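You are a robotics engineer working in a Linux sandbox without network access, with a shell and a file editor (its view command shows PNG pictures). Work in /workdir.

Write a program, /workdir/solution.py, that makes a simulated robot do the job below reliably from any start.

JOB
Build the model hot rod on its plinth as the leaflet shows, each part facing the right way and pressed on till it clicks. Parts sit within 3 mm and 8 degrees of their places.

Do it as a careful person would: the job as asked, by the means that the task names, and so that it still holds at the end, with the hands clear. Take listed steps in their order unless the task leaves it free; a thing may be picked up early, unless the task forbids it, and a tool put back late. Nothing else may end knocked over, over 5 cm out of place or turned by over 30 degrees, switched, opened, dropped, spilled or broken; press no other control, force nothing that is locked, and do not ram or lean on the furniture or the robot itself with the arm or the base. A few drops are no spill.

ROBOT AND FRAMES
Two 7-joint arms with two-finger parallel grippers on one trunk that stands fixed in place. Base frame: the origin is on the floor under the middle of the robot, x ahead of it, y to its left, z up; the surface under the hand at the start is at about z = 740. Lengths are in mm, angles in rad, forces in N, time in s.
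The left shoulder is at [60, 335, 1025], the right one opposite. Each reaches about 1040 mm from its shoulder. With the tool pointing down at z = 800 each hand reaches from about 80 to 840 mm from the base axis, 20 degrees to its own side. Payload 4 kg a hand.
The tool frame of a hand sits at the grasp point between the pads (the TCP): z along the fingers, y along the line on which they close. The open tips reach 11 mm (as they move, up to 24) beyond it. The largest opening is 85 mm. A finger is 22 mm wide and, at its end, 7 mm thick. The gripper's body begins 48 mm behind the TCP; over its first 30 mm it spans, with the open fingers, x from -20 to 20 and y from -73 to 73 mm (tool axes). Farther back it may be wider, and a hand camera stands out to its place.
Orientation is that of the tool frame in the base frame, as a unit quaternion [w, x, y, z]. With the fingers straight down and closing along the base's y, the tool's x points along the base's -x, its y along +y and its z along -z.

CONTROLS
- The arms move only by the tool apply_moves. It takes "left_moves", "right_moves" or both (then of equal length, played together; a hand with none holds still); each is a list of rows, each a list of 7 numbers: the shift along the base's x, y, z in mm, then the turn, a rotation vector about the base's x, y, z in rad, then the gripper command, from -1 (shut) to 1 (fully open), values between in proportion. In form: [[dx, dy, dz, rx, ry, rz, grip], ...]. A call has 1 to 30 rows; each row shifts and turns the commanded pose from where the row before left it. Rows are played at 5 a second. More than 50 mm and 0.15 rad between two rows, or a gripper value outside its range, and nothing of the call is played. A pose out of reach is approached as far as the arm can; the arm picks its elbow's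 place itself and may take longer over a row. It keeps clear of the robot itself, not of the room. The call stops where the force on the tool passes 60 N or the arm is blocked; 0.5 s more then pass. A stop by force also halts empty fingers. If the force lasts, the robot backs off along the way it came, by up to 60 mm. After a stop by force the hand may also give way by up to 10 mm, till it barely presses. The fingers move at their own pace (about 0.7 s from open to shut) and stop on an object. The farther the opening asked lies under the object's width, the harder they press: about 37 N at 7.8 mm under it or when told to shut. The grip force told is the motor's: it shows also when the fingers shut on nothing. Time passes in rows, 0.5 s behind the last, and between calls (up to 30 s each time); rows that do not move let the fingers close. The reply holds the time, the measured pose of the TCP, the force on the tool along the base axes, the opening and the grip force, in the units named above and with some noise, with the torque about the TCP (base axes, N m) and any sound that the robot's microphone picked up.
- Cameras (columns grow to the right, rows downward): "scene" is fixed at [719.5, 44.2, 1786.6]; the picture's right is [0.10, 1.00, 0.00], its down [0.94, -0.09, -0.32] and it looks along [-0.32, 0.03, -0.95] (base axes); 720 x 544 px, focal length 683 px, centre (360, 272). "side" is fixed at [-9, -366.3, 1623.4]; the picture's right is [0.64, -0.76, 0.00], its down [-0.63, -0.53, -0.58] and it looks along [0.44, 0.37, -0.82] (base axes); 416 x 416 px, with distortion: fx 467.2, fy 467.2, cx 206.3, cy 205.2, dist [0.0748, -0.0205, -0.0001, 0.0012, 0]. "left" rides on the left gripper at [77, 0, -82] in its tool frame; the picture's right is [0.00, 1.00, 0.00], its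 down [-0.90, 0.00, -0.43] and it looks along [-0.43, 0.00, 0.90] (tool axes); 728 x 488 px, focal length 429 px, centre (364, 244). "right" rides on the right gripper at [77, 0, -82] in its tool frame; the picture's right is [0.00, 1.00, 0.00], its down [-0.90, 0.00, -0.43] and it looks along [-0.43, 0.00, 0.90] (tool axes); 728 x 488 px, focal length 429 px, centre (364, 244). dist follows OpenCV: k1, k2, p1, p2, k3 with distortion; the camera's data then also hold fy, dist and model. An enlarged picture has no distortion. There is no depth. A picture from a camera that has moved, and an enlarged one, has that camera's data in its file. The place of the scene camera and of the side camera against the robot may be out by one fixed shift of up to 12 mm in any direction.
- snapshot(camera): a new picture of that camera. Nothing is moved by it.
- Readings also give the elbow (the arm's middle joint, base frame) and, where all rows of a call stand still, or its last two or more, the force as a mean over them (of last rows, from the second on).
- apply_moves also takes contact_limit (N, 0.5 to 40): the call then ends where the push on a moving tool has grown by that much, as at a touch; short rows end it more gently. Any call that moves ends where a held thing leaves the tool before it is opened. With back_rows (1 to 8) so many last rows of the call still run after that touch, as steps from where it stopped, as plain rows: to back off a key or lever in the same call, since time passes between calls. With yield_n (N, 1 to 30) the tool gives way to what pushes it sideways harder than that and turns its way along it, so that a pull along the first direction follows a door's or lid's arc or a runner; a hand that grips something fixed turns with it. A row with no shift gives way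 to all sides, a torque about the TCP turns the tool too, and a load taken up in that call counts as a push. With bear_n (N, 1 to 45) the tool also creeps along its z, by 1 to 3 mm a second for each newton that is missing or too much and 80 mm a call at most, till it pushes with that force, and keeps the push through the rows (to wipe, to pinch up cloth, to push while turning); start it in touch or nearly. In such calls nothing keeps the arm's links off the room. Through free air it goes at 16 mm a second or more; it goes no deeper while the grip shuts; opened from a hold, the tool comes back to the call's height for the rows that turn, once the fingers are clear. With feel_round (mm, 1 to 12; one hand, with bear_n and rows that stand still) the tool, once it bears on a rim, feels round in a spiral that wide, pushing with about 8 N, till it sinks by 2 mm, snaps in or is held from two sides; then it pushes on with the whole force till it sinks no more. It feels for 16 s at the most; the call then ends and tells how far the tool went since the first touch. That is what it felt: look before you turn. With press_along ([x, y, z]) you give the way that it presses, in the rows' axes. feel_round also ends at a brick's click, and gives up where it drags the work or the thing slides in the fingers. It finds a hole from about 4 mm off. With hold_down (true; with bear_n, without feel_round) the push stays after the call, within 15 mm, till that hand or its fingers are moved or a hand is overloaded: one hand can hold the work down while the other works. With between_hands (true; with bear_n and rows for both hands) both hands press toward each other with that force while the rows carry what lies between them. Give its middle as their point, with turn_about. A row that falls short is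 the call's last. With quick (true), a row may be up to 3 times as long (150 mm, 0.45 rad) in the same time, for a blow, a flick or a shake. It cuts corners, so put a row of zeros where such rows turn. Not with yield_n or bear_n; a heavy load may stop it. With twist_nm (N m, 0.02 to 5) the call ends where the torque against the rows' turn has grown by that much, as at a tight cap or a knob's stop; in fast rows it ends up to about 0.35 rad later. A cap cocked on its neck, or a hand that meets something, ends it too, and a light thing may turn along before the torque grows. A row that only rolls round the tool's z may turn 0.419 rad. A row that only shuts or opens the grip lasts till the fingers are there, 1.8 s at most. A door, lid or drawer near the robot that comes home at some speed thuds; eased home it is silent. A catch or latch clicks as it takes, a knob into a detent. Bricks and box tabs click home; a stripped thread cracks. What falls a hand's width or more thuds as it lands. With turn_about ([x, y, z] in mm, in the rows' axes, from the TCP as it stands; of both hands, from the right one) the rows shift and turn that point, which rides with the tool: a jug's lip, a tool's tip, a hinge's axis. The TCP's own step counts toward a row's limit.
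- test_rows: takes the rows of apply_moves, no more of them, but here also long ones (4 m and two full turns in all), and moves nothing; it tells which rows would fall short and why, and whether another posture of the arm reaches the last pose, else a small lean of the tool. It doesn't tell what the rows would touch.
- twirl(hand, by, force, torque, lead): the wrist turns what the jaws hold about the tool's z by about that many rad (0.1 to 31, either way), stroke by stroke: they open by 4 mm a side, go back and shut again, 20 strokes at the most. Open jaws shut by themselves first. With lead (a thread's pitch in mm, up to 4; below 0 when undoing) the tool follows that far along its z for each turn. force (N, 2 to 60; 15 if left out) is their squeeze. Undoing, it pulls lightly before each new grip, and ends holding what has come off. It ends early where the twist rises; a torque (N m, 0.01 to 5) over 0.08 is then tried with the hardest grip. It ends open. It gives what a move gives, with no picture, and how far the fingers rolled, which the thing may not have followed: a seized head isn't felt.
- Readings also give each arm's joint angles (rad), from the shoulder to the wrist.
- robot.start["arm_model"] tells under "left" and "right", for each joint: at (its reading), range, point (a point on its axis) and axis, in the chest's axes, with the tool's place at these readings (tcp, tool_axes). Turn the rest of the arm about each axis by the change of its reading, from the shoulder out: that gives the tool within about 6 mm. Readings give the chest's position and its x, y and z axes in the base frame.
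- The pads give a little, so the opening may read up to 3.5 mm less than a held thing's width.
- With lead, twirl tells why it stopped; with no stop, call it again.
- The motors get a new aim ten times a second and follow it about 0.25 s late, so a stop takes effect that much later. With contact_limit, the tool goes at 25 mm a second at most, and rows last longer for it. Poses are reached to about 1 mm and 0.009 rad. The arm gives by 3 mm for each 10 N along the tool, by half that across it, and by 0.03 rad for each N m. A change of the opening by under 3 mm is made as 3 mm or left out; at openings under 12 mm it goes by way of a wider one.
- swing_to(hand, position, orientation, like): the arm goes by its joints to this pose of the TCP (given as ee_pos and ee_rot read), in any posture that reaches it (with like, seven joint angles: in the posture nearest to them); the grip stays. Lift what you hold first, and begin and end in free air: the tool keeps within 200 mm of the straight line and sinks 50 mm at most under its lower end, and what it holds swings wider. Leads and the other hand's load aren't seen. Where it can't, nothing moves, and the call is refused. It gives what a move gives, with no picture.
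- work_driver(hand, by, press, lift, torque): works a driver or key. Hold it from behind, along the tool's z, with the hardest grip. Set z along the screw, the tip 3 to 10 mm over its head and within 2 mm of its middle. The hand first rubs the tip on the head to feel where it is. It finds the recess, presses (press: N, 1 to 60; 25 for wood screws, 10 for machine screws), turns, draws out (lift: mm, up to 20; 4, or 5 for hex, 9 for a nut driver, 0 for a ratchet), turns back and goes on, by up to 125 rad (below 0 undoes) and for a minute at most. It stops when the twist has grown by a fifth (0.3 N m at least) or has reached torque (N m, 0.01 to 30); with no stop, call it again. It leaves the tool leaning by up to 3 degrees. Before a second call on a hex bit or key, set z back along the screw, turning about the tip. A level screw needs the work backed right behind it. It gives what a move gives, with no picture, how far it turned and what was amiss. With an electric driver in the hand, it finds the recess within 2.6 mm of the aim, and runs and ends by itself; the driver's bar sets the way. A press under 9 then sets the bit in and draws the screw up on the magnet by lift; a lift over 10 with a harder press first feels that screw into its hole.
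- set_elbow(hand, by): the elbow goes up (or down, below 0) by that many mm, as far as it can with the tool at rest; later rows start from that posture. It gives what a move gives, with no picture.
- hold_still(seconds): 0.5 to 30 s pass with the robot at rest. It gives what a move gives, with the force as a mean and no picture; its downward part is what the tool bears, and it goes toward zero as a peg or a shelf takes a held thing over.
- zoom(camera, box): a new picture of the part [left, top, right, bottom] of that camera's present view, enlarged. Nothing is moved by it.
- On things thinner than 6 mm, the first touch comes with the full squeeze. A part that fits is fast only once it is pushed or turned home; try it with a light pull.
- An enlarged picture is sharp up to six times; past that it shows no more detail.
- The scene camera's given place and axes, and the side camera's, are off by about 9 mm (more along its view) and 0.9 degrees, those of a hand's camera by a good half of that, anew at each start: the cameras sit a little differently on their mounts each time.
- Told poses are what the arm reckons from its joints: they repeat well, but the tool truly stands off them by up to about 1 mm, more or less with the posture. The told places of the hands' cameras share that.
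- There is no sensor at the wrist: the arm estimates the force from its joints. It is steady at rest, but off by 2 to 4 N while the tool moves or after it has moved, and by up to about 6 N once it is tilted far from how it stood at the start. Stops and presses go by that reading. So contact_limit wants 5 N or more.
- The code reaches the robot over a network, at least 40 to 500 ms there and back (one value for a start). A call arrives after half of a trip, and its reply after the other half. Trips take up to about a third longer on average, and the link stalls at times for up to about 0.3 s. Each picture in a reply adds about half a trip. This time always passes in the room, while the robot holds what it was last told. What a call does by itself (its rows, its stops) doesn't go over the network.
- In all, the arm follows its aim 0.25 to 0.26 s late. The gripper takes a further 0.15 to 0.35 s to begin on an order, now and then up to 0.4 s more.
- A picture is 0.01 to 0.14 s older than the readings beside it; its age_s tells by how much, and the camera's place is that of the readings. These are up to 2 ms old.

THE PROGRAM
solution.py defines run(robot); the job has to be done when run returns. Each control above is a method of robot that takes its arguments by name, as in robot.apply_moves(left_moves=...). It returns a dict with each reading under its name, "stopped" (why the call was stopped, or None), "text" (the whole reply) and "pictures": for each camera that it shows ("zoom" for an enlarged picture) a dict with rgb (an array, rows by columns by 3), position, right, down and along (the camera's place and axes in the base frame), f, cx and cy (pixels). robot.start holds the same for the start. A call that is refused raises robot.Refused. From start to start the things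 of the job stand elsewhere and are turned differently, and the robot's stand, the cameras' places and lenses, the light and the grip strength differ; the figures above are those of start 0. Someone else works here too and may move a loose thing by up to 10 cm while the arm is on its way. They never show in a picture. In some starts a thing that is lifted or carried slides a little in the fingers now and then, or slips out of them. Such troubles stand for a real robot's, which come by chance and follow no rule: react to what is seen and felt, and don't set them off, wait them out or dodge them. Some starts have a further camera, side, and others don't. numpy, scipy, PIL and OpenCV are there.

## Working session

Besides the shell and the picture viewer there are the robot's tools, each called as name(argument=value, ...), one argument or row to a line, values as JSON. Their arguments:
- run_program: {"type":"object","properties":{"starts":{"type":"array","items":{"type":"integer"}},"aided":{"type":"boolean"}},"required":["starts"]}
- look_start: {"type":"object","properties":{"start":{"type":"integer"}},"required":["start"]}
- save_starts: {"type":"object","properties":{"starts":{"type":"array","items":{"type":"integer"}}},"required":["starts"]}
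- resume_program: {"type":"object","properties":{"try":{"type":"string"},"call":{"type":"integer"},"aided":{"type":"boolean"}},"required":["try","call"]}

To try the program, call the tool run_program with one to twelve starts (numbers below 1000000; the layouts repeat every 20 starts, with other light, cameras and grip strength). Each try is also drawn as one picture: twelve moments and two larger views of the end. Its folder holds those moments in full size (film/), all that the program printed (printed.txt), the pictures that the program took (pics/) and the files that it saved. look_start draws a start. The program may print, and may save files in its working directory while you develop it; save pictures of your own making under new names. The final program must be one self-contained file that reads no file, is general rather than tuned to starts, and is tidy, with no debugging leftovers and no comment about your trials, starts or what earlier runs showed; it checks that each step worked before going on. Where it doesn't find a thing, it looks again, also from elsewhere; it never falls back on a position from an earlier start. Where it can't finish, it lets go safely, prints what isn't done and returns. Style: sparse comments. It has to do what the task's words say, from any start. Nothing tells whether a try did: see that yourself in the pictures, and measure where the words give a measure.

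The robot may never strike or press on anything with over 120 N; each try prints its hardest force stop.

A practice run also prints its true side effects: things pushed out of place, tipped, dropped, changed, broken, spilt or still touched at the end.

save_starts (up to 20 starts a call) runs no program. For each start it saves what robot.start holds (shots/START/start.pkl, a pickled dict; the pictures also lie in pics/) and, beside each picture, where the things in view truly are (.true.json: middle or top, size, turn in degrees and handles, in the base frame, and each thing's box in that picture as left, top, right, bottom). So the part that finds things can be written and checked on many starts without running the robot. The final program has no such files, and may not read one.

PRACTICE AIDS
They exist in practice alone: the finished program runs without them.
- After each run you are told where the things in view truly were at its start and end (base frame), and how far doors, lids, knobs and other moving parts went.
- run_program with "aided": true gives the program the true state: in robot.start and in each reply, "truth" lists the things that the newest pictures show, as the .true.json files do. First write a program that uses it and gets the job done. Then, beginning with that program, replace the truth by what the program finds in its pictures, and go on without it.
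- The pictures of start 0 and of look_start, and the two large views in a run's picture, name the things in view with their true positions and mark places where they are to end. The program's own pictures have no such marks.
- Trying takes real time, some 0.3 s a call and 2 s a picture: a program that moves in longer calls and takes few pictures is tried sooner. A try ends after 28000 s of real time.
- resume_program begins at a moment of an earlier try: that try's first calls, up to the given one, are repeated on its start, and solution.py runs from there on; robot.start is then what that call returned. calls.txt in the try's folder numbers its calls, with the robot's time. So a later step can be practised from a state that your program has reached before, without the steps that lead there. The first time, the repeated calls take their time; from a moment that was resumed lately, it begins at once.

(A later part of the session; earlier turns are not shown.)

```bash
cd /workdir; cat src/m_run.py src/j_plan.py src/i_survey.py
```

```text
# ---------------------------------------------------------------- the job

def take_any(cell, parts, aside=False):
    """Takes one of these parts with either hand; gives the hand and the way to let go, or None."""
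    for (holder, builder), part in itertools.product(((0, 0), (1, 0), (1, 1)), parts):
        place = next(place for kind, place in LEAFLET[len(cell.built) - 1:] if kind is part.kind)
        hands = hands_for(cell, part, place)
        try:
            return hands[holder], take(cell, hands[holder], hands[builder], part, place, aside)
        except NoWay as trouble:
            note('noway', trouble)
    return None


def make_room(cell, part):
    """Puts a close neighbour of the part aside, or else draws the part itself into the open."""
    near = cKDTree(apply(part.T, part.kind.shape.spots))
    gaps = {other: near.query(apply(other.T, other.kind.shape.spots))[0].min()
            for other in cell.parts if other.T is not None and other is not part}
    if taken := take_any(cell, sorted((other for other in gaps if gaps[other] < 18), key=gaps.get), aside=True):
        return put_down(cell, *taken)
    for hand in nearer_first(cell, part.centre[1] - cell.plinth[1, 3] / 2):
        with suppress(NoWay):
            return drag_free(cell, hand, part)
    part.T = None
    raise NoWay(f'no way to take the {part.kind.name}')


def advance(cell, kind, place):
    """Brings a part of this kind one move nearer to its place; tells whether it is on."""
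    for part in cell.parts:
        if part.T is None and not part.given_up:
            search_for(cell, part)
    parts = [part for part in cell.parts if part.kind is kind]
    if all(part.T is None for part in parts) and not search_for(cell, parts[0]):
        raise Lost(f'the {kind.name} is nowhere to be seen')
    parts = [part for part in parts if part.T is not None]
    for part in parts:
        if rides_peg(cell, part, place) and (part.presses < 4 or kind.round):
            hand = hands_for(cell, part, place)[0]
            look_over(hand, part.centre, 60, 220, count=1)
            secure(cell, hand, part, place)
            return True
    taken = take_any(cell, parts)
    if not taken:
        make_room(cell, parts[0])
        return False
    hand, release = taken
    if release is not None:
        put_down(cell, hand, release)
        return False
    part = hand.held
    mount(cell, hand, place)
    secure(cell, hand, part, place)
    return True


def recover(cell):
    """Brings both hands back into free air, and puts down what they still hold."""
    cell.call('hold_still', seconds=1.0)
    for hand in sorted(cell.hands.values(), key=lambda hand: not hand.held):
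        if hand.held and hand.is_empty:
            hand.held.last_seen, hand.held = hand.T[:3, 3], None
        hand.withdraw()
    for hand in cell.hands.values():
        if hand.held:
            hand.other.park()
            put_down(cell, hand)


def build(cell, kind, place):
    upset = False
    for hand in cell.hands.values():
        hand.effort = 0
    for _ in range(30):
        try:
            if upset:
                recover(cell)
                upset = False
            if advance(cell, kind, place):
                return
        except Lost:
            raise
        except (Trouble, cell.robot.Refused) as trouble:
            note('TROUBLE', trouble)
            upset = True
    raise Trouble(f'the {kind.name} could not be put on')


def leave(cell):
    """Lets go of what is still held, and takes both hands out of the way."""
    with suppress(Trouble, cell.robot.Refused):
        recover(cell)
    for hand in cell.hands.values():
        with suppress(Trouble, cell.robot.Refused):
            if hand.held:
                hand.shift((TABLE - hand.T[2, 3]) * Z, step=5.0, contact_limit=6)
                let_go(hand, hand.T @ hand.hold)
            hand.park()


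def run(robot):
    cell = Cell(robot)
    try:
        survey(cell)
        for kind, place in LEAFLET:
            build(cell, kind, place)
        print('The hot rod is built.')
    except (Trouble, robot.Refused) as trouble:
        print(f'Not done, because {trouble}. Still to go on:', ', '.join(part.kind.name for part in cell.parts))
    leave(cell)


# ---------------------------------------------------------------- planning

def spun(kind, T):
    """The poses to try for a part: a wheel's spin is free, and its x axis is best upward."""
    if not kind.round:
        return [T]
    axle = T[:3, 2]
    T = pose(T[:3, 3], frame(axle, np.cross(axle, Z) if abs(axle[2]) < 0.999 else Y))
    return [T] if abs(axle[2]) < 0.5 else [T @ twin for twin in kind.twins[::4]]


def strains(hand, grasps, T, costs, backs):
    """What the arm has against each grasp on a part at T, going by the best one of each orientation."""
    order = np.argsort(costs)[:np.isfinite(costs).sum()]
    families, first = np.unique(grasps.family[order], return_index=True)
    found = np.full(grasps.family.max() + 1, np.inf)
    if len(order):
        tools = T @ grasps.tools[order[first]]
        found[families] = 0.6 * hand.access(tools, backs(tools))[2]
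    return found[grasps.family]


def along_tool(tools):
    return -40 * tools[..., :3, 2]


class Routes:
    """For one hand: the cost of putting a part on with each grasp, and of getting there by turning it over."""

    def __init__(self, cell, hand, part, place):
        self.hand, grasps, M = hand, part.kind.grasps, cell.plinth @ place @ part.kind.lean
        self.mount = grasps.mount_costs(M)
        self.mount += strains(hand, grasps, M, self.mount + grasps.costs, lambda _: 25 * M[:3, 2])
        self.rooms = Rooms(grasps, M, cell.things(part), np.isfinite(self.mount), SNUG)
        for costs in grasps.taking:
            while not self.rooms.settle((costs + self.direct).argmin()):
                pass
        rests = [rest for rest, _, _ in grasps.releases]
        stale = np.array([6.0 * part.rests.count(rest) for rest in rests])
        self.to_go = np.full(len(grasps.rests), 99.0)
        for _ in range(5):
            self.onward = grasps.leaving + (self.to_go[rests] + stale)[:, None]
            totals = grasps.taking + np.minimum(self.direct, self.onward.min(0))
            self.to_go, self.next = totals.min(1).clip(0, 99), totals.argmin(1)

    @property
    def direct(self):
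        return self.mount + room_cost(self.rooms.bounds)


def free_spots(cell, hand, part, shared, count=7):
    """Places on and beside the hand's mat with most room for the part, and what speaks against each."""
    radius = part.kind.shape.radius
    on_mat = table_grid((0, 0), (MAT.high[:2] - radius) // 15 * 15, 15).reshape(-1, 2)
    beside = table_grid((0, hand.side * (MAT.high[1] + radius + 20)), (60, 0), 20).reshape(-1, 2)
    spots = apply(cell.mats[hand.name], [(*xy, BOARD) for xy in on_mat] + [(*xy, 0) for xy in beside])
    spots[:, 2] = [TABLE + BOARD] * len(on_mat) + [TABLE] * len(beside)
    others = np.vstack([apply(T, shape.edge_points[::3]) for shape, T in cell.fixtures() + cell.loose(part)])
    free = cKDTree(others[:, :2]).query(spots[:, :2])[0] - radius
    costs = np.where(free > 8, 40 / np.clip(free, 8, 70), np.inf) + 0.3 * (spots[:, 2] == TABLE)
    costs += shared * np.maximum(abs(spots[:, 1]) - 150, 0) / 40
    found = []
    while len(found) < count and np.isfinite(costs.min()):
        found.append((spots[costs.argmin()], costs.min()))
        costs[np.linalg.norm(spots - found[-1][0], axis=1) < 35] = np.inf
    return found


def release_width(part, grip, width, rest, T):
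    """The width that the fingers have to clear: the whole part's, if it is to tip over from T into its rest."""
    tips = gap(T, part.kind.grasps.rests[rest])[1] > 0.1
    return min(2 * abs(apply(inverse(grip), part.kind.shape.corners)[:, 1]).max(), 76) if tips else width


def find_spot(cell, hand, part, grip, width, rest, T):
    """Where to let the part go, turned as T, so that it can be taken up well again; and a posture over there."""
    grasps, things, taker = part.kind.grasps, cell.things(part), part.routes.hand
    following = part.routes.next[rest]
    again, again_width = grasps.rests[rest] @ grasps.tools[following], grasps.widths[following]
    spots = free_spots(cell, hand, part, False) if taker is hand else [
        spot for owner in (hand, taker) for spot in free_spots(cell, owner, part, True)]
    options = [(pose(spot, turn(a * np.pi / 6 * Z)), cost) for spot, cost in spots for a in range(12)]
    if not options:
        return None
    places, costs = (np.array(v) for v in zip(*options))
    high, _, strain = hand.access(places @ T @ grip, 20 * Z)
    costs = costs + 0.6 * strain
    k = np.flatnonzero(np.isfinite(costs))
    if len(k):
        costs[k] += 0.6 * taker.access(places[k] @ again, along_tool(places[k] @ again), taker.other.parked)[2]
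    best, least, widths = None, np.inf, {width, release_width(part, grip, width, rest, T)}
    for k in np.argsort(costs):
        if costs[k] + 2 * room_cost(ROOMY) >= least:
            break
        cost = costs[k] + room_cost(min(tightest(places[k] @ T @ grip, w, things)[0] for w in widths))
        cost += room_cost(tightest(places[k] @ again, again_width, things)[0])
        if cost < least:
            best, least = (places[k], high[k]), cost
    return best


def plan_pick(cell, hand, part, aside):
    """The best grasp: the tool's pose, the width, and the way to let go on the table (None: onto the car)."""
    grasps, routes, things, plans = part.kind.grasps, part.routes, cell.things(part), []
    for T in spun(part.kind, part.T):
        pick = grasps.costs + grasps.floor_costs(T, cell.floor_at(part.centre))
        pick += strains(hand, grasps, T, pick, along_tool)
        rooms = Rooms(grasps, T, things, np.isfinite(pick))
        onward, spot_searches = routes.onward + 3, 0
        elsewhere = onward.min(0)
        while spot_searches < 8:
            direct = routes.direct + (np.inf if aside else 0)
            total = pick + room_cost(rooms.bounds) + np.minimum(direct, elsewhere)
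            k = total.argmin()
            if not np.isfinite(total[k]):
                break
            if not rooms.settle(k) or (direct[k] <= elsewhere[k] and not routes.rooms.settle(k)):
                continue
            tool, width = T @ grasps.tools[k], grasps.widths[k]
            if not np.isfinite(hand.access(tool[None], along_tool(tool))[2][0]):
                pick[grasps.family == grasps.family[k]] = np.inf
                continue
            release = None if direct[k] <= elsewhere[k] else onward[:, k].argmin()
            if release is None or find_spot(cell, hand, part, grasps.tools[k], width, *grasps.releases[release][:2]):
                plans.append((total[k], T, tool, width, release))
                break
            onward[release, grasps.family == grasps.family[k]] = np.inf
            elsewhere, spot_searches = onward.min(0), spot_searches + 1
    if not plans:
        raise NoWay(f'no way to take the {part.kind.name}')
    cost, part.T, *plan = min(plans, key=lambda found: found[0])
    note('plan', part.kind.name, hand.name, cost, 'up', part.T[2, :3], 'tilt', np.degrees(tilt_of(plan[0])), 'w', plan[1],
         'room', tightest(plan[0], plan[1], things)[0], None if plan[2] is None else grasps.releases[plan[2]][1][2, :3])
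    return plan


def fingertip_poses(cell, point, leans):
    """Poses in which the shut fingers touch a point of the car from above, each with its lean."""
    for lean, bearing, roll in [(0, 0, roll) for roll in range(4)] + list(itertools.product(leans, range(8), range(4))):
        R = cell.plinth[:3, :3] @ turn(turn(bearing * np.pi / 4 * Z) @ X * lean) @ turn(roll * np.pi / 2 * Z) @ DOWN
        tips = box(11, 7.5, (tip_reach(0),) * 2) @ R.T
        yield pose(point - tips[tips[:, 2] < tips[:, 2].min() + 0.5].mean(0), R), lean


def plan_press(hand, options, way, things, frail=(), other_q=None):
    """The best of these (cost, tool pose) pairs for the shut hand: the pose, and the postures from free air to it."""
    options = sorted(options, key=lambda option: option[0])
    for first in range(0, len(options), 80):
        costs, tools = (np.array(v) for v in zip(*options[first:first + 80]))
        high, low, strain = hand.access(tools, -20 * way, other_q)
        for k in np.argsort(costs + 0.4 * strain)[:np.isfinite(strain).sum()]:
            if tightest(shifted(tools[k], -3 * way), 0, things, 0)[0] > 1.5 and tightest(tools[k], 0, frail)[0] > 7:
                note('press plan', costs[k], strain[k], np.degrees(tilt_of(tools[k])))
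                return tools[k], np.linspace(high[k], low[k], 3)
    raise NoWay(f'no way for the {hand.name} hand to press on the car')


def plan_hold_down(cell, worker, tool, postures):
    """How the other hand can press the chassis down beside the axle, clear of the worker in these postures."""
    centres, radii = worker.spheres(postures)
    work, local, options = apply(inverse(cell.plinth), tool[:3, 3]), hand_spheres(0), []
    for x, y, z in HOLD_DOWN_SPOTS:
        for T, lean in fingertip_poses(cell, apply(cell.plinth, (x, -np.sign(work[1]) * y, z)), (0.3, 0.55, 0.8)):
            apart = np.linalg.norm(apply(T, local[:, :3])[:, None, None] - centres, axis=3) - radii - local[:, 3, None, None]
            if apart.min() > 10:
                options.append((((x - work[0]) / 30) ** 2 + 3 * lean ** 2 + 10 / min(apart.min(), 30), T))
    return plan_press(worker.other, options, -Z, cell.things(), cell.fixtures()[2:], postures)


# ---------------------------------------------------------------- getting to know the table

def slanted(tilt, bearing):
    """The direction that leans from straight down by tilt toward the bearing."""
    return np.array([np.sin(tilt) * np.cos(bearing), np.sin(tilt) * np.sin(bearing), -np.cos(tilt)])


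def overview(cell, by):
    views = []
    for hand in cell.hands.values():
        for x, y, direction in ((540, 60, (0.5, -0.2 * hand.side, -1)), (450, 310, (0.35, 0, -1))):
            if hand.go_view(np.array([x, 40 + y * hand.side, TABLE]) + by, direction, 480):
                views.append(hand.look())
    return views


def find_roughly(cell):
    """Looks for the plinth and the leaflet's stand behind it, from further places if need be."""
    views = [hand.look(settle=False) for hand in cell.hands.values()]
    for by in ((0, 0, 0), (-90, 0, 0), (60, 0, 30)):
        views += overview(cell, by)
        guesses = sweep(views, CHASSIS, (480, 40), (240, 330), np.arange(0, 360, 4), 4)
        support, plinth = best_of((rough_support(views, CHASSIS, T), T) for T in guesses)
        guesses = sweep(views, STAND, plinth[:2, 3] + (190, 0), (130, 200), np.arange(-24, 25, 3), 4)
        stand_support, stand = best_of((rough_support(views, STAND, T), T) for T in guesses)
        note('rough', support, stand_support)
        if support > 0.42 and stand_support > 0.3:
            break
    if support < 0.38:
        raise Trouble('the plinth is not to be seen')
    cell.plinth, cell.stand = plinth, stand
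    grid = table_grid(plinth[:2, 3], (120, 400), 10)
    for hand in cell.hands.values():
        hand.wood = np.median(np.vstack([on_grid(view, view.softened, grid, TABLE)[on_grid(view, view.free, grid, TABLE) > 0]
                                         for view in views if view.hand is hand]), axis=0)
    return views


def calibrate_cameras(cell, views):
    close, middle = [], apply(cell.plinth, (0, 0, 45))
    for hand in list(cell.hands.values())[::-1]:
        hand.other.park()
        for yaw, tilt, height in ((0, 0.15, 190), (1.4, 0, 105), (0, -0.2, 110), (-1.4, 0, 180)):
            axes = [turn(-tilt * Y) @ turn((yaw + a) * Z) @ DOWN for a in (0, 0.3, -0.3)]
            if hand.go_any([pose(middle - R @ (77 - 0.38 * (height + 82), 0, height), R) for R in axes]):
                close.append(hand.look(middle, 110, tiles=2))
    plinth = best_of((rough_support(close, CHASSIS, T), T) for T in (cell.plinth, cell.plinth @ HALF_ROLL))[1]
    cell.plinth = calibrate(close + [v for v in views if share_shown(v, CHASSIS, plinth) > 0.7], plinth)[0]
    for view in views:
        view.T = view.told @ view.hand.correction
    cell.stand = best_fit(views, STAND, [cell.stand])[1]


def find_board(cell, views, shape, middle, half, degrees):
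    views = [view.behind([(STAND, cell.stand), (CHASSIS, cell.plinth)] + cell.boards) for view in views]
    support, T = best_fit(views, shape, sweep(views, shape, middle, half, degrees, 3))
    note('board', support, T)
    return T if support > 0.2 else None


def look_over(hand, point, radius, distance, count=4):
    """Enlarged views of a patch of the table from several sides."""
    hand.other.park()
    views = []
    for tilt, bearing in ((0.5, 1.3), (0.5, 0), (0.5, -1.3), (0.1, np.pi), (0.45, 0.65), (0.45, -0.65), (0.2, 0)):
        if len(views) < count and hand.go_view(point, slanted(tilt, bearing * hand.side), distance):
            views.append(hand.look(point, radius, tiles=2 if radius > 100 else 1).behind(hand.load))
    if not views:
        raise NoWay(f'the {hand.name} camera cannot get over {point.round()}')
    return views


def take_stock(cell, views, middle, half, wanted):
    """Checks the parts that should lie in a patch of the table, and searches it for those wanted that are missing."""
    for part in cell.parts:
        if part.T is not None and (abs(part.centre[:2] - middle) < half).all():
            shape, others = part.kind.shape, [view.behind(cell.fixtures() + cell.loose(part)) for view in views]
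            if sum(share_shown(view, shape, part.T) for view in others) > 1.5:
                T = fit(others, shape, part.T)
                part.last_seen, part.T = part.centre, T if judge(others, shape, T)[1] > 0.22 else None
    held = [hand.held for hand in cell.hands.values()]
    for floors in [GROUND] + STOREYS * cell.reaches_into(middle, half):
        missing = [part for part in cell.parts if part.T is None and wanted(part) and part not in held
                   and (floors is GROUND or part.last_seen is not None)]
        for kind, T in search_patch(cell, views, [part.kind for part in missing], middle, half, floors):
            part = next(part for part in missing if part.kind is kind and part.T is None)
            part.T, part.sure = T, False
            note('found', kind.name, T)


def survey(cell):
    wide = find_roughly(cell)
    calibrate_cameras(cell, wide)
    for hand in cell.hands.values():
        likely, degrees = cell.plinth[:2, 3] + (20, 290 * hand.side), np.arange(-9, 10, 3)
        mat = find_board(cell, wide, MAT, likely, (130, 150), degrees)
        middle = (likely if mat is None else mat[:2, 3]) + (-30, 0)
        views = look_over(hand, np.r_[middle, TABLE + 15], 230, 470)
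        mat = cell.mats[hand.name] = find_board(cell, views + wide, MAT, middle + (30, 0), (90, 90), degrees)
        if mat is None:
            raise Trouble(f'the {hand.name} mat is not to be seen')
        cell.boards.append((MAT, mat))
        rack = find_board(cell, views + wide, RACK, mat[:2, 3] + (-175, 0), (60, 130), np.arange(-36, 37, 4))
        cell.boards += [] if rack is None else [(RACK, rack)]
        take_stock(cell, views, mat[:2, 3] + (-30, 0), (190, 180), lambda part: part.kind.side == hand.name)


def recognise(cell, views, part):
    """Takes the part's pose afresh from close pictures; tells whether it is there."""
    kind, lowest = part.kind, apply(part.T, part.kind.shape.corners)[:, 2].min()
    floors = GROUND if lowest < TABLE + BOARD + 4 else np.maximum(lowest + np.array([-9, 0, 6]), TABLE)
    views = [view.behind(cell.standing_over(floors) + cell.loose(part)) for view in views]
    spots = [part.centre[:2], *likely_spots(views, kind, part.centre[:2], (27, 27), floors, 1)]
    found = sightings(cell, views, kind, spots, floors, [part.T]) or [(0, 0, part.T)]
    favour = 1.12 if part.sure else 1.03
    _, quality, T = max(found, key=lambda f: f[0] * (favour if kind.same(f[2], part.T, 8, 0.5) else 1))
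    note('examine', kind.name, quality, gap(T, part.T, kind.shape.centre), [round(f[0]) for f in found[:5]], show=(views, kind.shape, T))
    part.last_seen, part.T = part.centre, T if quality > 0.3 else None
    return quality > 0.3


def look_closely(cell, hand, part):
    return recognise(cell, look_over(hand, part.centre, part.kind.shape.radius + 25, 250, count=2), part)


def search_for(cell, part):
    """Looks for a missing part where it was last, and then all over the table; tells whether it is found."""
    sides = sorted(cell.mats, key=lambda name: name != part.kind.side)
    mats = [cell.mats[name][:2, 3] + (-30, 0) for name in sides]
    patches = [] if part.last_seen is None else [(part.last_seen[:2], 130)]
    patches += [(mats[0], 200), (cell.plinth[:2, 3] + (-40, 0), 200), (mats[1], 200)]
    patches += sorted(((xy, 150) for xy in table_grid(cell.plinth[:2, 3] + (40, 0), (130, 650), 260).reshape(-1, 2)),
                      key=lambda patch: np.linalg.norm(patch[0] - patches[0][0]))
    for middle, half in patches:
        hand = cell.hands['left' if middle[1] > cell.plinth[1, 3] else 'right']
        try:
            views = look_over(hand, np.r_[middle, TABLE + 15], half + 10, 170 + 1.5 * half)
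            if cell.reaches_into(middle, half - 40) and not refit_car(cell, views):
                search_for_car(cell, hand)
            take_stock(cell, views, middle, (half, half), lambda other: other.last_seen is not None or other is part)
            if part.T is not None and look_closely(cell, hand, part):
                break
        except NoWay:
            part.T = None
    part.given_up = part.T is None
    return not part.given_up


def level(T):
    return pose((*T[:2, 3], TABLE), frame(Z, T[:3, 1]))


def refit_car(cell, views):
    """Takes the car's pose afresh from these pictures; tells whether they bear it out."""
    found = []
    for reaches in ((2, 1, 0.6), (5, 2.5, 1.2, 0.6), (14, 7, 3, 1.2, 0.6)):
        stiffness = springs((reaches[0], reaches[0], 0.8), (0.004, 0.004, reaches[0] / 100))
        T = fit(views, cell.car, cell.plinth, reaches, stiffness, level(cell.plinth), starts=16)
        found.append((firm(*edge_support(views, cell.car, T)) - 0.03 * len(found), T))
        if found[-1][0] > 0.5:
            break
    support, T = best_of(found)
    note('car', support, [f[0] for f in found], apply(inverse(cell.plinth), T[:3, 3]), np.degrees(turn_vector(T[:3, :3] @ cell.plinth[:3, :3].T)), show=(views, cell.car, T))
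    if support > 0.27:
        cell.plinth = T
    return support > 0.27


def search_for_car(cell, hand):
    views = look_over(hand, cell.plinth[:3, 3] + 30 * Z, 230, 470, count=3)
    views = [view.behind([(STAND_ZONE, cell.stand)]) for view in views]
    guesses = sweep(views, cell.car, cell.plinth[:2, 3], (130, 130), np.arange(0, 360, 4), 4)
    support, T = best_fit(views, cell.car, [cell.plinth] + guesses + [T @ HALF_ROLL for T in guesses])
    if support < 0.25:
        raise Trouble('the car is not to be seen')
    cell.plinth = T
```

```bash
cd /workdir; cat src/f_hand.py src/h_kcell.py
```

```text
# ---------------------------------------------------------------- the hands

STIFFNESS = 1.9  # N/mm, of an arm that presses on something


class Trouble(Exception):
    """A step did not go as planned."""


class NoWay(Trouble):
    """An arm cannot get to where it is wanted."""


class Lost(Trouble):
    """A part cannot be found."""


class Unclear(Trouble):
    """A picture does not show how a part is held."""


class Hand:
    """One arm with its gripper and camera."""

    def __init__(self, cell, name):
        self.cell, self.name, self.arm = cell, name, Arm(cell.reading, name)
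        self.side = 1 if name == 'left' else -1
        self.correction, self.wood = np.eye(4), None
        self.command, self.refused, self.parked = 85.0, [], self.q
        self.bias, self.effort = np.zeros(3), 0
        self.held, self.hold, self.width = None, None, 0.0
        self.seeds = np.random.default_rng(1).uniform(self.arm.lower, self.arm.limits, (400, 7))
        self.seeds[:, 1] = abs(self.seeds[:, 1]) * 0.6
        self.seeds[:, 0] *= 0.4
        self.seeds[:, 2] *= 0.5

    @property
    def other(self):
        return self.cell.hands[HANDS[self.side > 0]]

    @property
    def T(self):
        return reading_pose(self.cell.reading, self.name)

    @property
    def q(self):
        return np.array(self.cell.reading[self.name + '_joint angles'])

    @property
    def opening(self):
        return float(np.clip(self.cell.reading[self.name + '_grip_width'], 0, 85))

    @property
    def force(self):
        return np.array(self.cell.reading[self.name + '_ft_force'])

    @property
    def is_empty(self):
        return self.opening < max(self.width - 8, 1.5)

    @property
    def load(self):
        return [(self.held.kind.shape, self.T @ self.hold)] if self.held else []

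    @property
    def own_spheres(self):
        """Spheres round the hand and its load, in the tool frame."""
        spheres = hand_spheres(self.opening)
        if self.held:
            shape = self.held.kind.shape
            spheres = np.vstack([spheres, np.r_[apply(self.hold, shape.centre), shape.radius]])
        return spheres

    def spheres(self, q):
        """Centres and radii of spheres round the hand, its load and the arm, for each posture."""
        T, joints, _ = self.arm.forward(q)
        local = self.own_spheres
        links = [joints[:, a] + t * (joints[:, b] - joints[:, a])
                 for a, b, n in ((6, 5, 2), (5, 3, 6), (3, 1, 6)) for t in np.arange(n) / n]
        centres = local[:, :3] @ T[:, :3, :3].transpose(0, 2, 1) + T[:, None, :3, 3]
        radii = np.r_[local[:, 3], 44, 48, 58, [50] * 5, 66, [52] * 5]
        return np.concatenate([centres, np.stack(links, 1)], 1), radii

    def clearance(self, q, low=False, other_q=None):
        """Room to the things and to the other arm; in low postures the hand itself is among the things."""
        centres, radii = self.spheres(q)
        room = self.cell.room(centres, 30 if low else CLUTTER) - radii
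        theirs, their_radii = self.other.spheres(self.other.q if other_q is None else other_q)
        apart = np.linalg.norm(centres[:, :, None] - theirs.reshape(-1, 3), axis=3) - np.tile(their_radii, len(theirs))
        barred = [80 * np.linalg.norm(q - posture, axis=1) - 10 for posture in self.refused]
        return np.min([room[:, -12 if low else 0:].min(1), (apart.min(2) - radii).min(1), *barred], 0)

    def strain(self, q):
        """What speaks against a posture: joints near their ends, a straight arm, a low elbow, a flipped wrist, a long way."""
        elbow = self.arm.forward(q)[1][:, 3]
        return (40 * np.maximum(0.45 - self.arm.margin(q), 0) ** 2 + 3 * np.maximum(0.7 - q[:, 3], 0)
                + np.maximum(1330 - elbow[:, 2], 0) / 120 + np.maximum(230 - self.side * elbow[:, 1], 0) / 80
                + 3 * np.clip(0.25 - q[:, 5], 0, 0.5) + 0.12 * abs(q - self.q).sum(1))

    def postures(self, goals, seeds=8, room=8, low=False, other_q=None):
        """For each tool pose the easiest clear posture and its strain (inf if there is none)."""
        goals = np.reshape(goals, (-1, 4, 4))
        starts = np.vstack([self.q, self.seeds[:seeds - 1]])
        q, reached = self.arm.solve(np.repeat(goals, seeds, 0), np.tile(starts, (len(goals), 1)), 30, ease=0.35)
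        cost = np.full(len(q), np.inf)
        k = np.flatnonzero(reached & (self.arm.margin(q) > 0.08))
        if len(k):
            cost[k] = np.where(self.clearance(q[k], low, other_q) > room, self.strain(q[k]), np.inf)
        best = np.arange(len(goals)) * seeds + cost.reshape(-1, seeds).argmin(1)
        return q[best], cost[best]

    def above(self, tools):
        """The tool poses, each raised into free air."""
        local, raised, lifts = self.own_spheres, np.array(tools), np.arange(0, 260, 10)
        centres = local[:, :3] @ raised[:, :3, :3].transpose(0, 2, 1) + raised[:, None, :3, 3]
        free = (self.cell.room(centres + lifts[:, None, None, None] * Z) - local[:, 3]).min(2) > 12
        raised[:, 2, 3] += lifts[np.where(free.any(0), free.argmax(0), -1)]
        return raised

    def access(self, tools, backs, other_q=None):
        """For tool poses among the things: postures in free air and down there, and their strain."""
        low, strain = self.postures(tools, low=True, other_q=other_q)
        entries = np.array(tools)
        entries[:, :3, 3] += backs
        high, reached = self.arm.solve(self.above(entries), low)
        reached &= (self.arm.margin(high) > 0.08) & (self.clearance(high, other_q=other_q) > 6)
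        return high, low, np.where(reached & (abs(high - low).max(1) < 1), strain, np.inf)

    def is_clear(self, a, b, room):
        """Whether the swing between two postures keeps its distance, less so near its ends."""
        q = np.linspace(a, b, int(abs(b - a).max() / 0.05) + 3)
        found = self.clearance(q)
        tool = self.spheres(q)[0][:, :2].mean(1)
        allowed = [found[k] - 3 + 0.15 * np.linalg.norm(tool - tool[k], axis=1) for k in (0, -1)]
        return bool((found >= np.minimum(room, np.minimum(*allowed))).all())

    def detours(self, ends):
        """Postures to pass through: the ends drawn back in several ways, and others at random."""
        ways = np.array([(0, 0, 30), (-30, 0, 70), (-80, 0, 150), (0, 120, 30), (-120, 100, 220), (-60, 260, 120)]) * (1, self.side, 1)
        goals = np.array([shifted(T, way) for T in self.arm.forward(ends)[0] for way in ways])
        drawn, reached = self.arm.solve(goals, np.repeat(ends, len(ways), 0))
        scatter = np.random.default_rng(0).normal(size=(50, 7)) * np.linspace(0.3, 1, 50)[:, None]
        others = ends.mean(0) + scatter * [0.6, 0.5, 0.6, 0.5, 1, 1, 0.5]
        return np.vstack([drawn[reached], np.clip(others, self.arm.lower + 0.2, self.arm.limits - 0.2)])

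    def exposure(self, q):
        """How far above or beside the middle of the table a load is in these postures."""
        away = self.arm.forward(q.reshape(-1, 7))[0][:, :3, 3] - self.cell.plinth[:3, 3]
        return np.maximum(abs(away) - (130, 480, 170), 0).sum(1).reshape(q.shape[:-1]) / 100

    def route(self, goal, room=25):
        """Postures that lead to the goal, the goal last."""
        ends = np.array([self.q, goal])
        if self.is_clear(*ends, room):
            return [goal]
        vias = self.detours(ends)
        stops, clear = np.vstack([ends, vias[self.clearance(vias) > room]]), set()
        lengths = np.linalg.norm((stops[:, None] - stops) * [1, 1, 1, 1, 0.6, 0.6, 0.3], axis=2) + 0.2
        if self.held:
            lengths += 2 * self.exposure(stops) + 3 * self.exposure((stops[:, None] + stops) / 2)
        while (after := dijkstra(lengths, indices=1, return_predecessors=True)[1])[0] >= 0:
            path = [0]
            while path[-1] != 1 and ((leg := (path[-1], after[path[-1]])) in clear or self.is_clear(*stops[list(leg)], room)):
                clear.add(leg)
                path.append(leg[1])
            if path[-1] == 1:
                return stops[path[1:]]
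            lengths[leg] = lengths[leg[::-1]] = 0
        raise NoWay(f'no clear way for the {self.name} arm')

    def swing(self, goal, splits=2):
        T = self.arm.forward(goal)[0][0]
        path = self.arm.forward(np.linspace(self.q, goal, 9))[0][:, :3, 3]
        if splits == 0 or np.linalg.norm(path - np.linspace(path[0], path[-1], 9), axis=1).max() < 60:
            x, y, z, w = Rotation.from_matrix(T[:3, :3]).as_quat()
            try:
                stopped = self.cell.call('swing_to', hand=self.name, position=T[:3, 3].tolist(),
                                         orientation=[w, x, y, z], like=goal.tolist())['stopped']
                if stopped:
                    raise Trouble(f'the {self.name} arm was stopped: {stopped}')
                return
            except self.cell.robot.Refused:
                if splits == 0:
                    self.refused.append((self.q + goal) / 2)
                    raise
        self.swing((self.q + goal) / 2, splits - 1)
        self.swing(goal, splits - 1)

    def travel(self, goal):
        """Goes to a posture through free air, by another way where a swing is refused."""
        for _ in range(4):
            with suppress(self.cell.robot.Refused):
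                for stop in self.route(goal):
                    self.swing(stop)
                return
            note('refused', self.refused[-1], goal)
        raise NoWay(f'the {self.name} arm finds no way')

    def rows(self, shift, twist=np.zeros(3), step=30.0, count=1):
        n = int(max(count, np.ceil(np.linalg.norm(shift) / step), np.ceil(np.linalg.norm(twist) / 0.12)))
        return [(np.r_[shift, twist] / n).tolist() + [self.command / 42.5 - 1]] * n

    def play(self, rows, **options):
        while True:
            reply = self.cell.call('apply_moves', **{self.name + '_moves': rows[:30]}, **options)
            rows = rows[30:]
            if reply['stopped'] or not rows:
                return reply

    def move(self, T, step=30.0, **options):
        """Goes to a tool pose in a straight line."""
        now = self.T
        twist = turn_vector(T[:3, :3] @ now[:3, :3].T)
        return self.play(self.rows(T[:3, 3] - now[:3, 3], twist, step), **options)

    def glide(self, T, touch=None):
        """A straight move that has to arrive; with touch it gives up at that much contact."""
        reply = self.move(T, **({'contact_limit': touch} if touch else {}))
        if reply['stopped'] or gap(self.T, T)[0] > 4:
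            raise Trouble(f'the {self.name} hand did not get through: {reply["stopped"] or "out of reach"}')

    def shift(self, by, step=30.0, **options):
        return self.play(self.rows(np.asarray(by, float), step=step), **options)

    def feed(self, goal, way, unloaded, force):
        """Moves along a way toward a pose till the push reaches a force; gives how far short of it the hand stays."""
        if (short := (goal[:3, 3] - self.T[:3, 3]) @ way) > 5:
            self.shift((short + 1) * way, step=1.0, contact_limit=6)
        for _ in range(25):
            short = (goal[:3, 3] - self.T[:3, 3]) @ way
            if short < 1.2 or (unloaded - self.force) @ way > force:
                break
            self.shift(1.8 * way, step=0.9)
        note('fed', short, self.T[:3, 3] - goal[:3, 3], self.force)
        return short

    def withdraw(self):
        """Rises into free air; an empty hand first takes its weight off and backs out along its fingers."""
        if self.force[2] > 15:
            self.shift(self.force[2] / STIFFNESS * Z, step=5.0)
        if not self.held and self.above([self.T])[0, 2, 3] > self.T[2, 3] + 15:
            self.move(self.T @ pose(-40 * Z), step=10.0)
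        self.move(self.above([self.T])[0])

    def set_opening(self, opening):
        self.command = float(np.clip(opening, 0, 85))
        return self.play(self.rows(np.zeros(3), count=3))

    def zoom(self, point, radius, tiles):
        """The view round a point, put together from tiles x tiles enlarged pictures."""
        wide = self.cell.robot.start['pictures'][self.name]
        size = np.array(wide['rgb'].shape[1::-1])
        q = apply(inverse(self.T @ CAMERA @ self.correction), point)
        eighths = np.clip(np.ceil(16 * wide['f'] * radius / q[2] / size[1] / tiles), 1, 8 // tiles)
        tile = (size * eighths / 8).astype(int)
        middle = wide['f'] * q[:2] / q[2] + [wide['cx'], wide['cy']]
        corner = np.clip(middle - tile * tiles / 2, 0, size - tile * tiles).astype(int)
        boxes = [[np.r_[corner + tile * (i, j), corner + tile * (i + 1, j + 1)].tolist() for i in range(tiles)]
                 for j in range(tiles)]
        grid = [[self.cell.robot.zoom(camera=self.name, box=b)['pictures']['zoom'] for b in row] for row in boxes]
        return grid[0][0] if tiles == 1 else dict(grid[0][0], rgb=stitched([[p['rgb'] for p in row] for row in grid]))

    def look(self, point=None, radius=None, tiles=1, settle=True):
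        """A picture from this hand: the whole view, or enlarged round a point."""
        if settle:
            self.cell.call('hold_still', seconds=0.5)
        if point is None:
            picture = self.cell.robot.snapshot(camera=self.name)['pictures'][self.name]
        else:
            picture = self.zoom(point, radius, tiles)
        view = View(picture, self.correction)
        view.hand, view.tool = self, self.T
        view.blockers = [(fingers(round(self.opening)), self.T), (gripper(round(self.other.opening)), self.other.T)]
        return view

    def go_any(self, goals):
        """Travels to the easiest of these tool poses, if there is one."""
        q, cost = self.postures(np.array(goals), seeds=5, room=25)
        for k in np.argsort(cost)[:3]:
            if cost[k] < 9:
                try:
                    self.travel(q[k])
                    return True
                except NoWay:
                    continue
        return False

    def go_view(self, point, direction, distance, rolls=(0, 0.4, -0.4, np.pi), high=0.1):
        """Takes the camera to where it sees the point along the direction, high in its picture."""
        eye, axes = point - distance * unit(direction), frame(direction, X)
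        return self.go_any([pose(eye, axes @ turn(roll * Z) @ turn(-high * X)) @ inverse(CAMERA) for roll in rolls])

    def park(self):
        place = np.array([300, 450 * self.side, 1030])
        if np.linalg.norm(self.T[:3, 3] - place) > 20:
            self.go_any([pose(place, turn(a * Z) @ DOWN) for a in np.arange(8) * np.pi / 4])
        self.parked = self.q


# ---------------------------------------------------------------- the work cell

CLUTTER = 75
CAR_ZONE = Solid([box(135, 62, (0, 118))])
STAND_ZONE = Shape([('any', np.vstack([box((-3, 400), 212, (0, 8)), box((153, 400), 212, (260, 270))]))], step=10)
ANY_STAND = Solid([box((530, 1100), (-450, 550), (TABLE, TABLE + 275))])


class Part:
    """A loose part; its pose is None while it is not known."""

    def __init__(self, kind, T=None):
        self.kind, self.T, self.last_seen = kind, T, None
        self.sure = self.given_up = False
        self.routes, self.rests, self.presses = None, [], 0

    @property
    def centre(self):
        return apply(self.T, self.kind.shape.centre)


class Cell:
    """The robot, and what is known of the things on the table."""

    def __init__(self, robot):
        self.robot, self.reading = robot, robot.start
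        self.clicks, self.sounds = 0, []
        self.hands = {name: Hand(self, name) for name in HANDS}
        self.plinth = self.stand = None
        self.mats, self.boards = {}, []
        self.parts = [Part(kind) for kind, _ in LEAFLET]
        self.built, self.car = [(CHASSIS, np.eye(4))], CHASSIS

    def call(self, control, **arguments):
        self.reading = getattr(self.robot, control)(**arguments)
        heard = re.findall('snap|pop', str(self.reading.get('heard')))
        self.clicks += heard.count('snap') - heard.count('pop')
        self.sounds += heard
        return self.reading

    @property
    def has_clicked(self):
        """Whether the part in hand and all before it have clicked on."""
        return self.clicks >= len(self.built)

    def room(self, points, clutter=CLUTTER):
        """Distance from the space that the things on the table may take up."""
        zones = [(ANY_STAND, np.eye(4)) if self.stand is None else (STAND_ZONE, self.stand)]
        if len(self.built) > 5:
            zones.append((CAR_ZONE, self.plinth))
        flat = points.reshape(-1, 3)
        apart = [flat[:, 2] - TABLE - clutter] + [zone.distance(apply(inverse(T), flat)) for zone, T in zones]
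        return np.min(apart, 0).reshape(points.shape[:-1])

    def loose(self, without=None):
        return [(part.kind.shape, part.T) for part in self.parts if part.T is not None and part is not without]

    def fixtures(self):
        return [(STAND_ZONE, self.stand)] + [(shape, self.plinth @ place) for shape, place in self.built]

    def things(self, without=None):
        return self.boards + self.fixtures() + self.loose(without)

    def standing_over(self, floors):
        """The stand, and what of the car is higher than these floors."""
        pieces = [piece for piece in self.car.pieces if TABLE + piece[:, 2].max() > max(floors) + 3]
        return [(STAND_ZONE, self.stand)] + ([(Solid(pieces), self.plinth)] if pieces else [])

    def has_room(self, shape, T):
        """Whether the car leaves room for a shape at this pose."""
        return (self.car.distance(apply(inverse(self.plinth) @ T, shape.spots)) < -1.5).mean() < 0.08

    def reaches_into(self, middle, half):
        """Whether the car stands in this patch of the table."""
        return bool((abs(self.plinth[:2, 3] - middle) < np.add(half, 40)).all())

    def floor_at(self, point, margin=25):
        """The height of the floor at a point, counting the boards that reach well beyond it."""
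        on_board = any((abs(apply(inverse(T), point)[:2]) < shape.high[:2] - margin).all() for shape, T in self.boards)
        return TABLE + BOARD * on_board

    def add_to_car(self, part, place):
        self.parts.remove(part)
        self.clicks, self.sounds = len(self.built), []
        self.built.append((part.kind.shape, place))
        self.car = Assembly(self.built)
```

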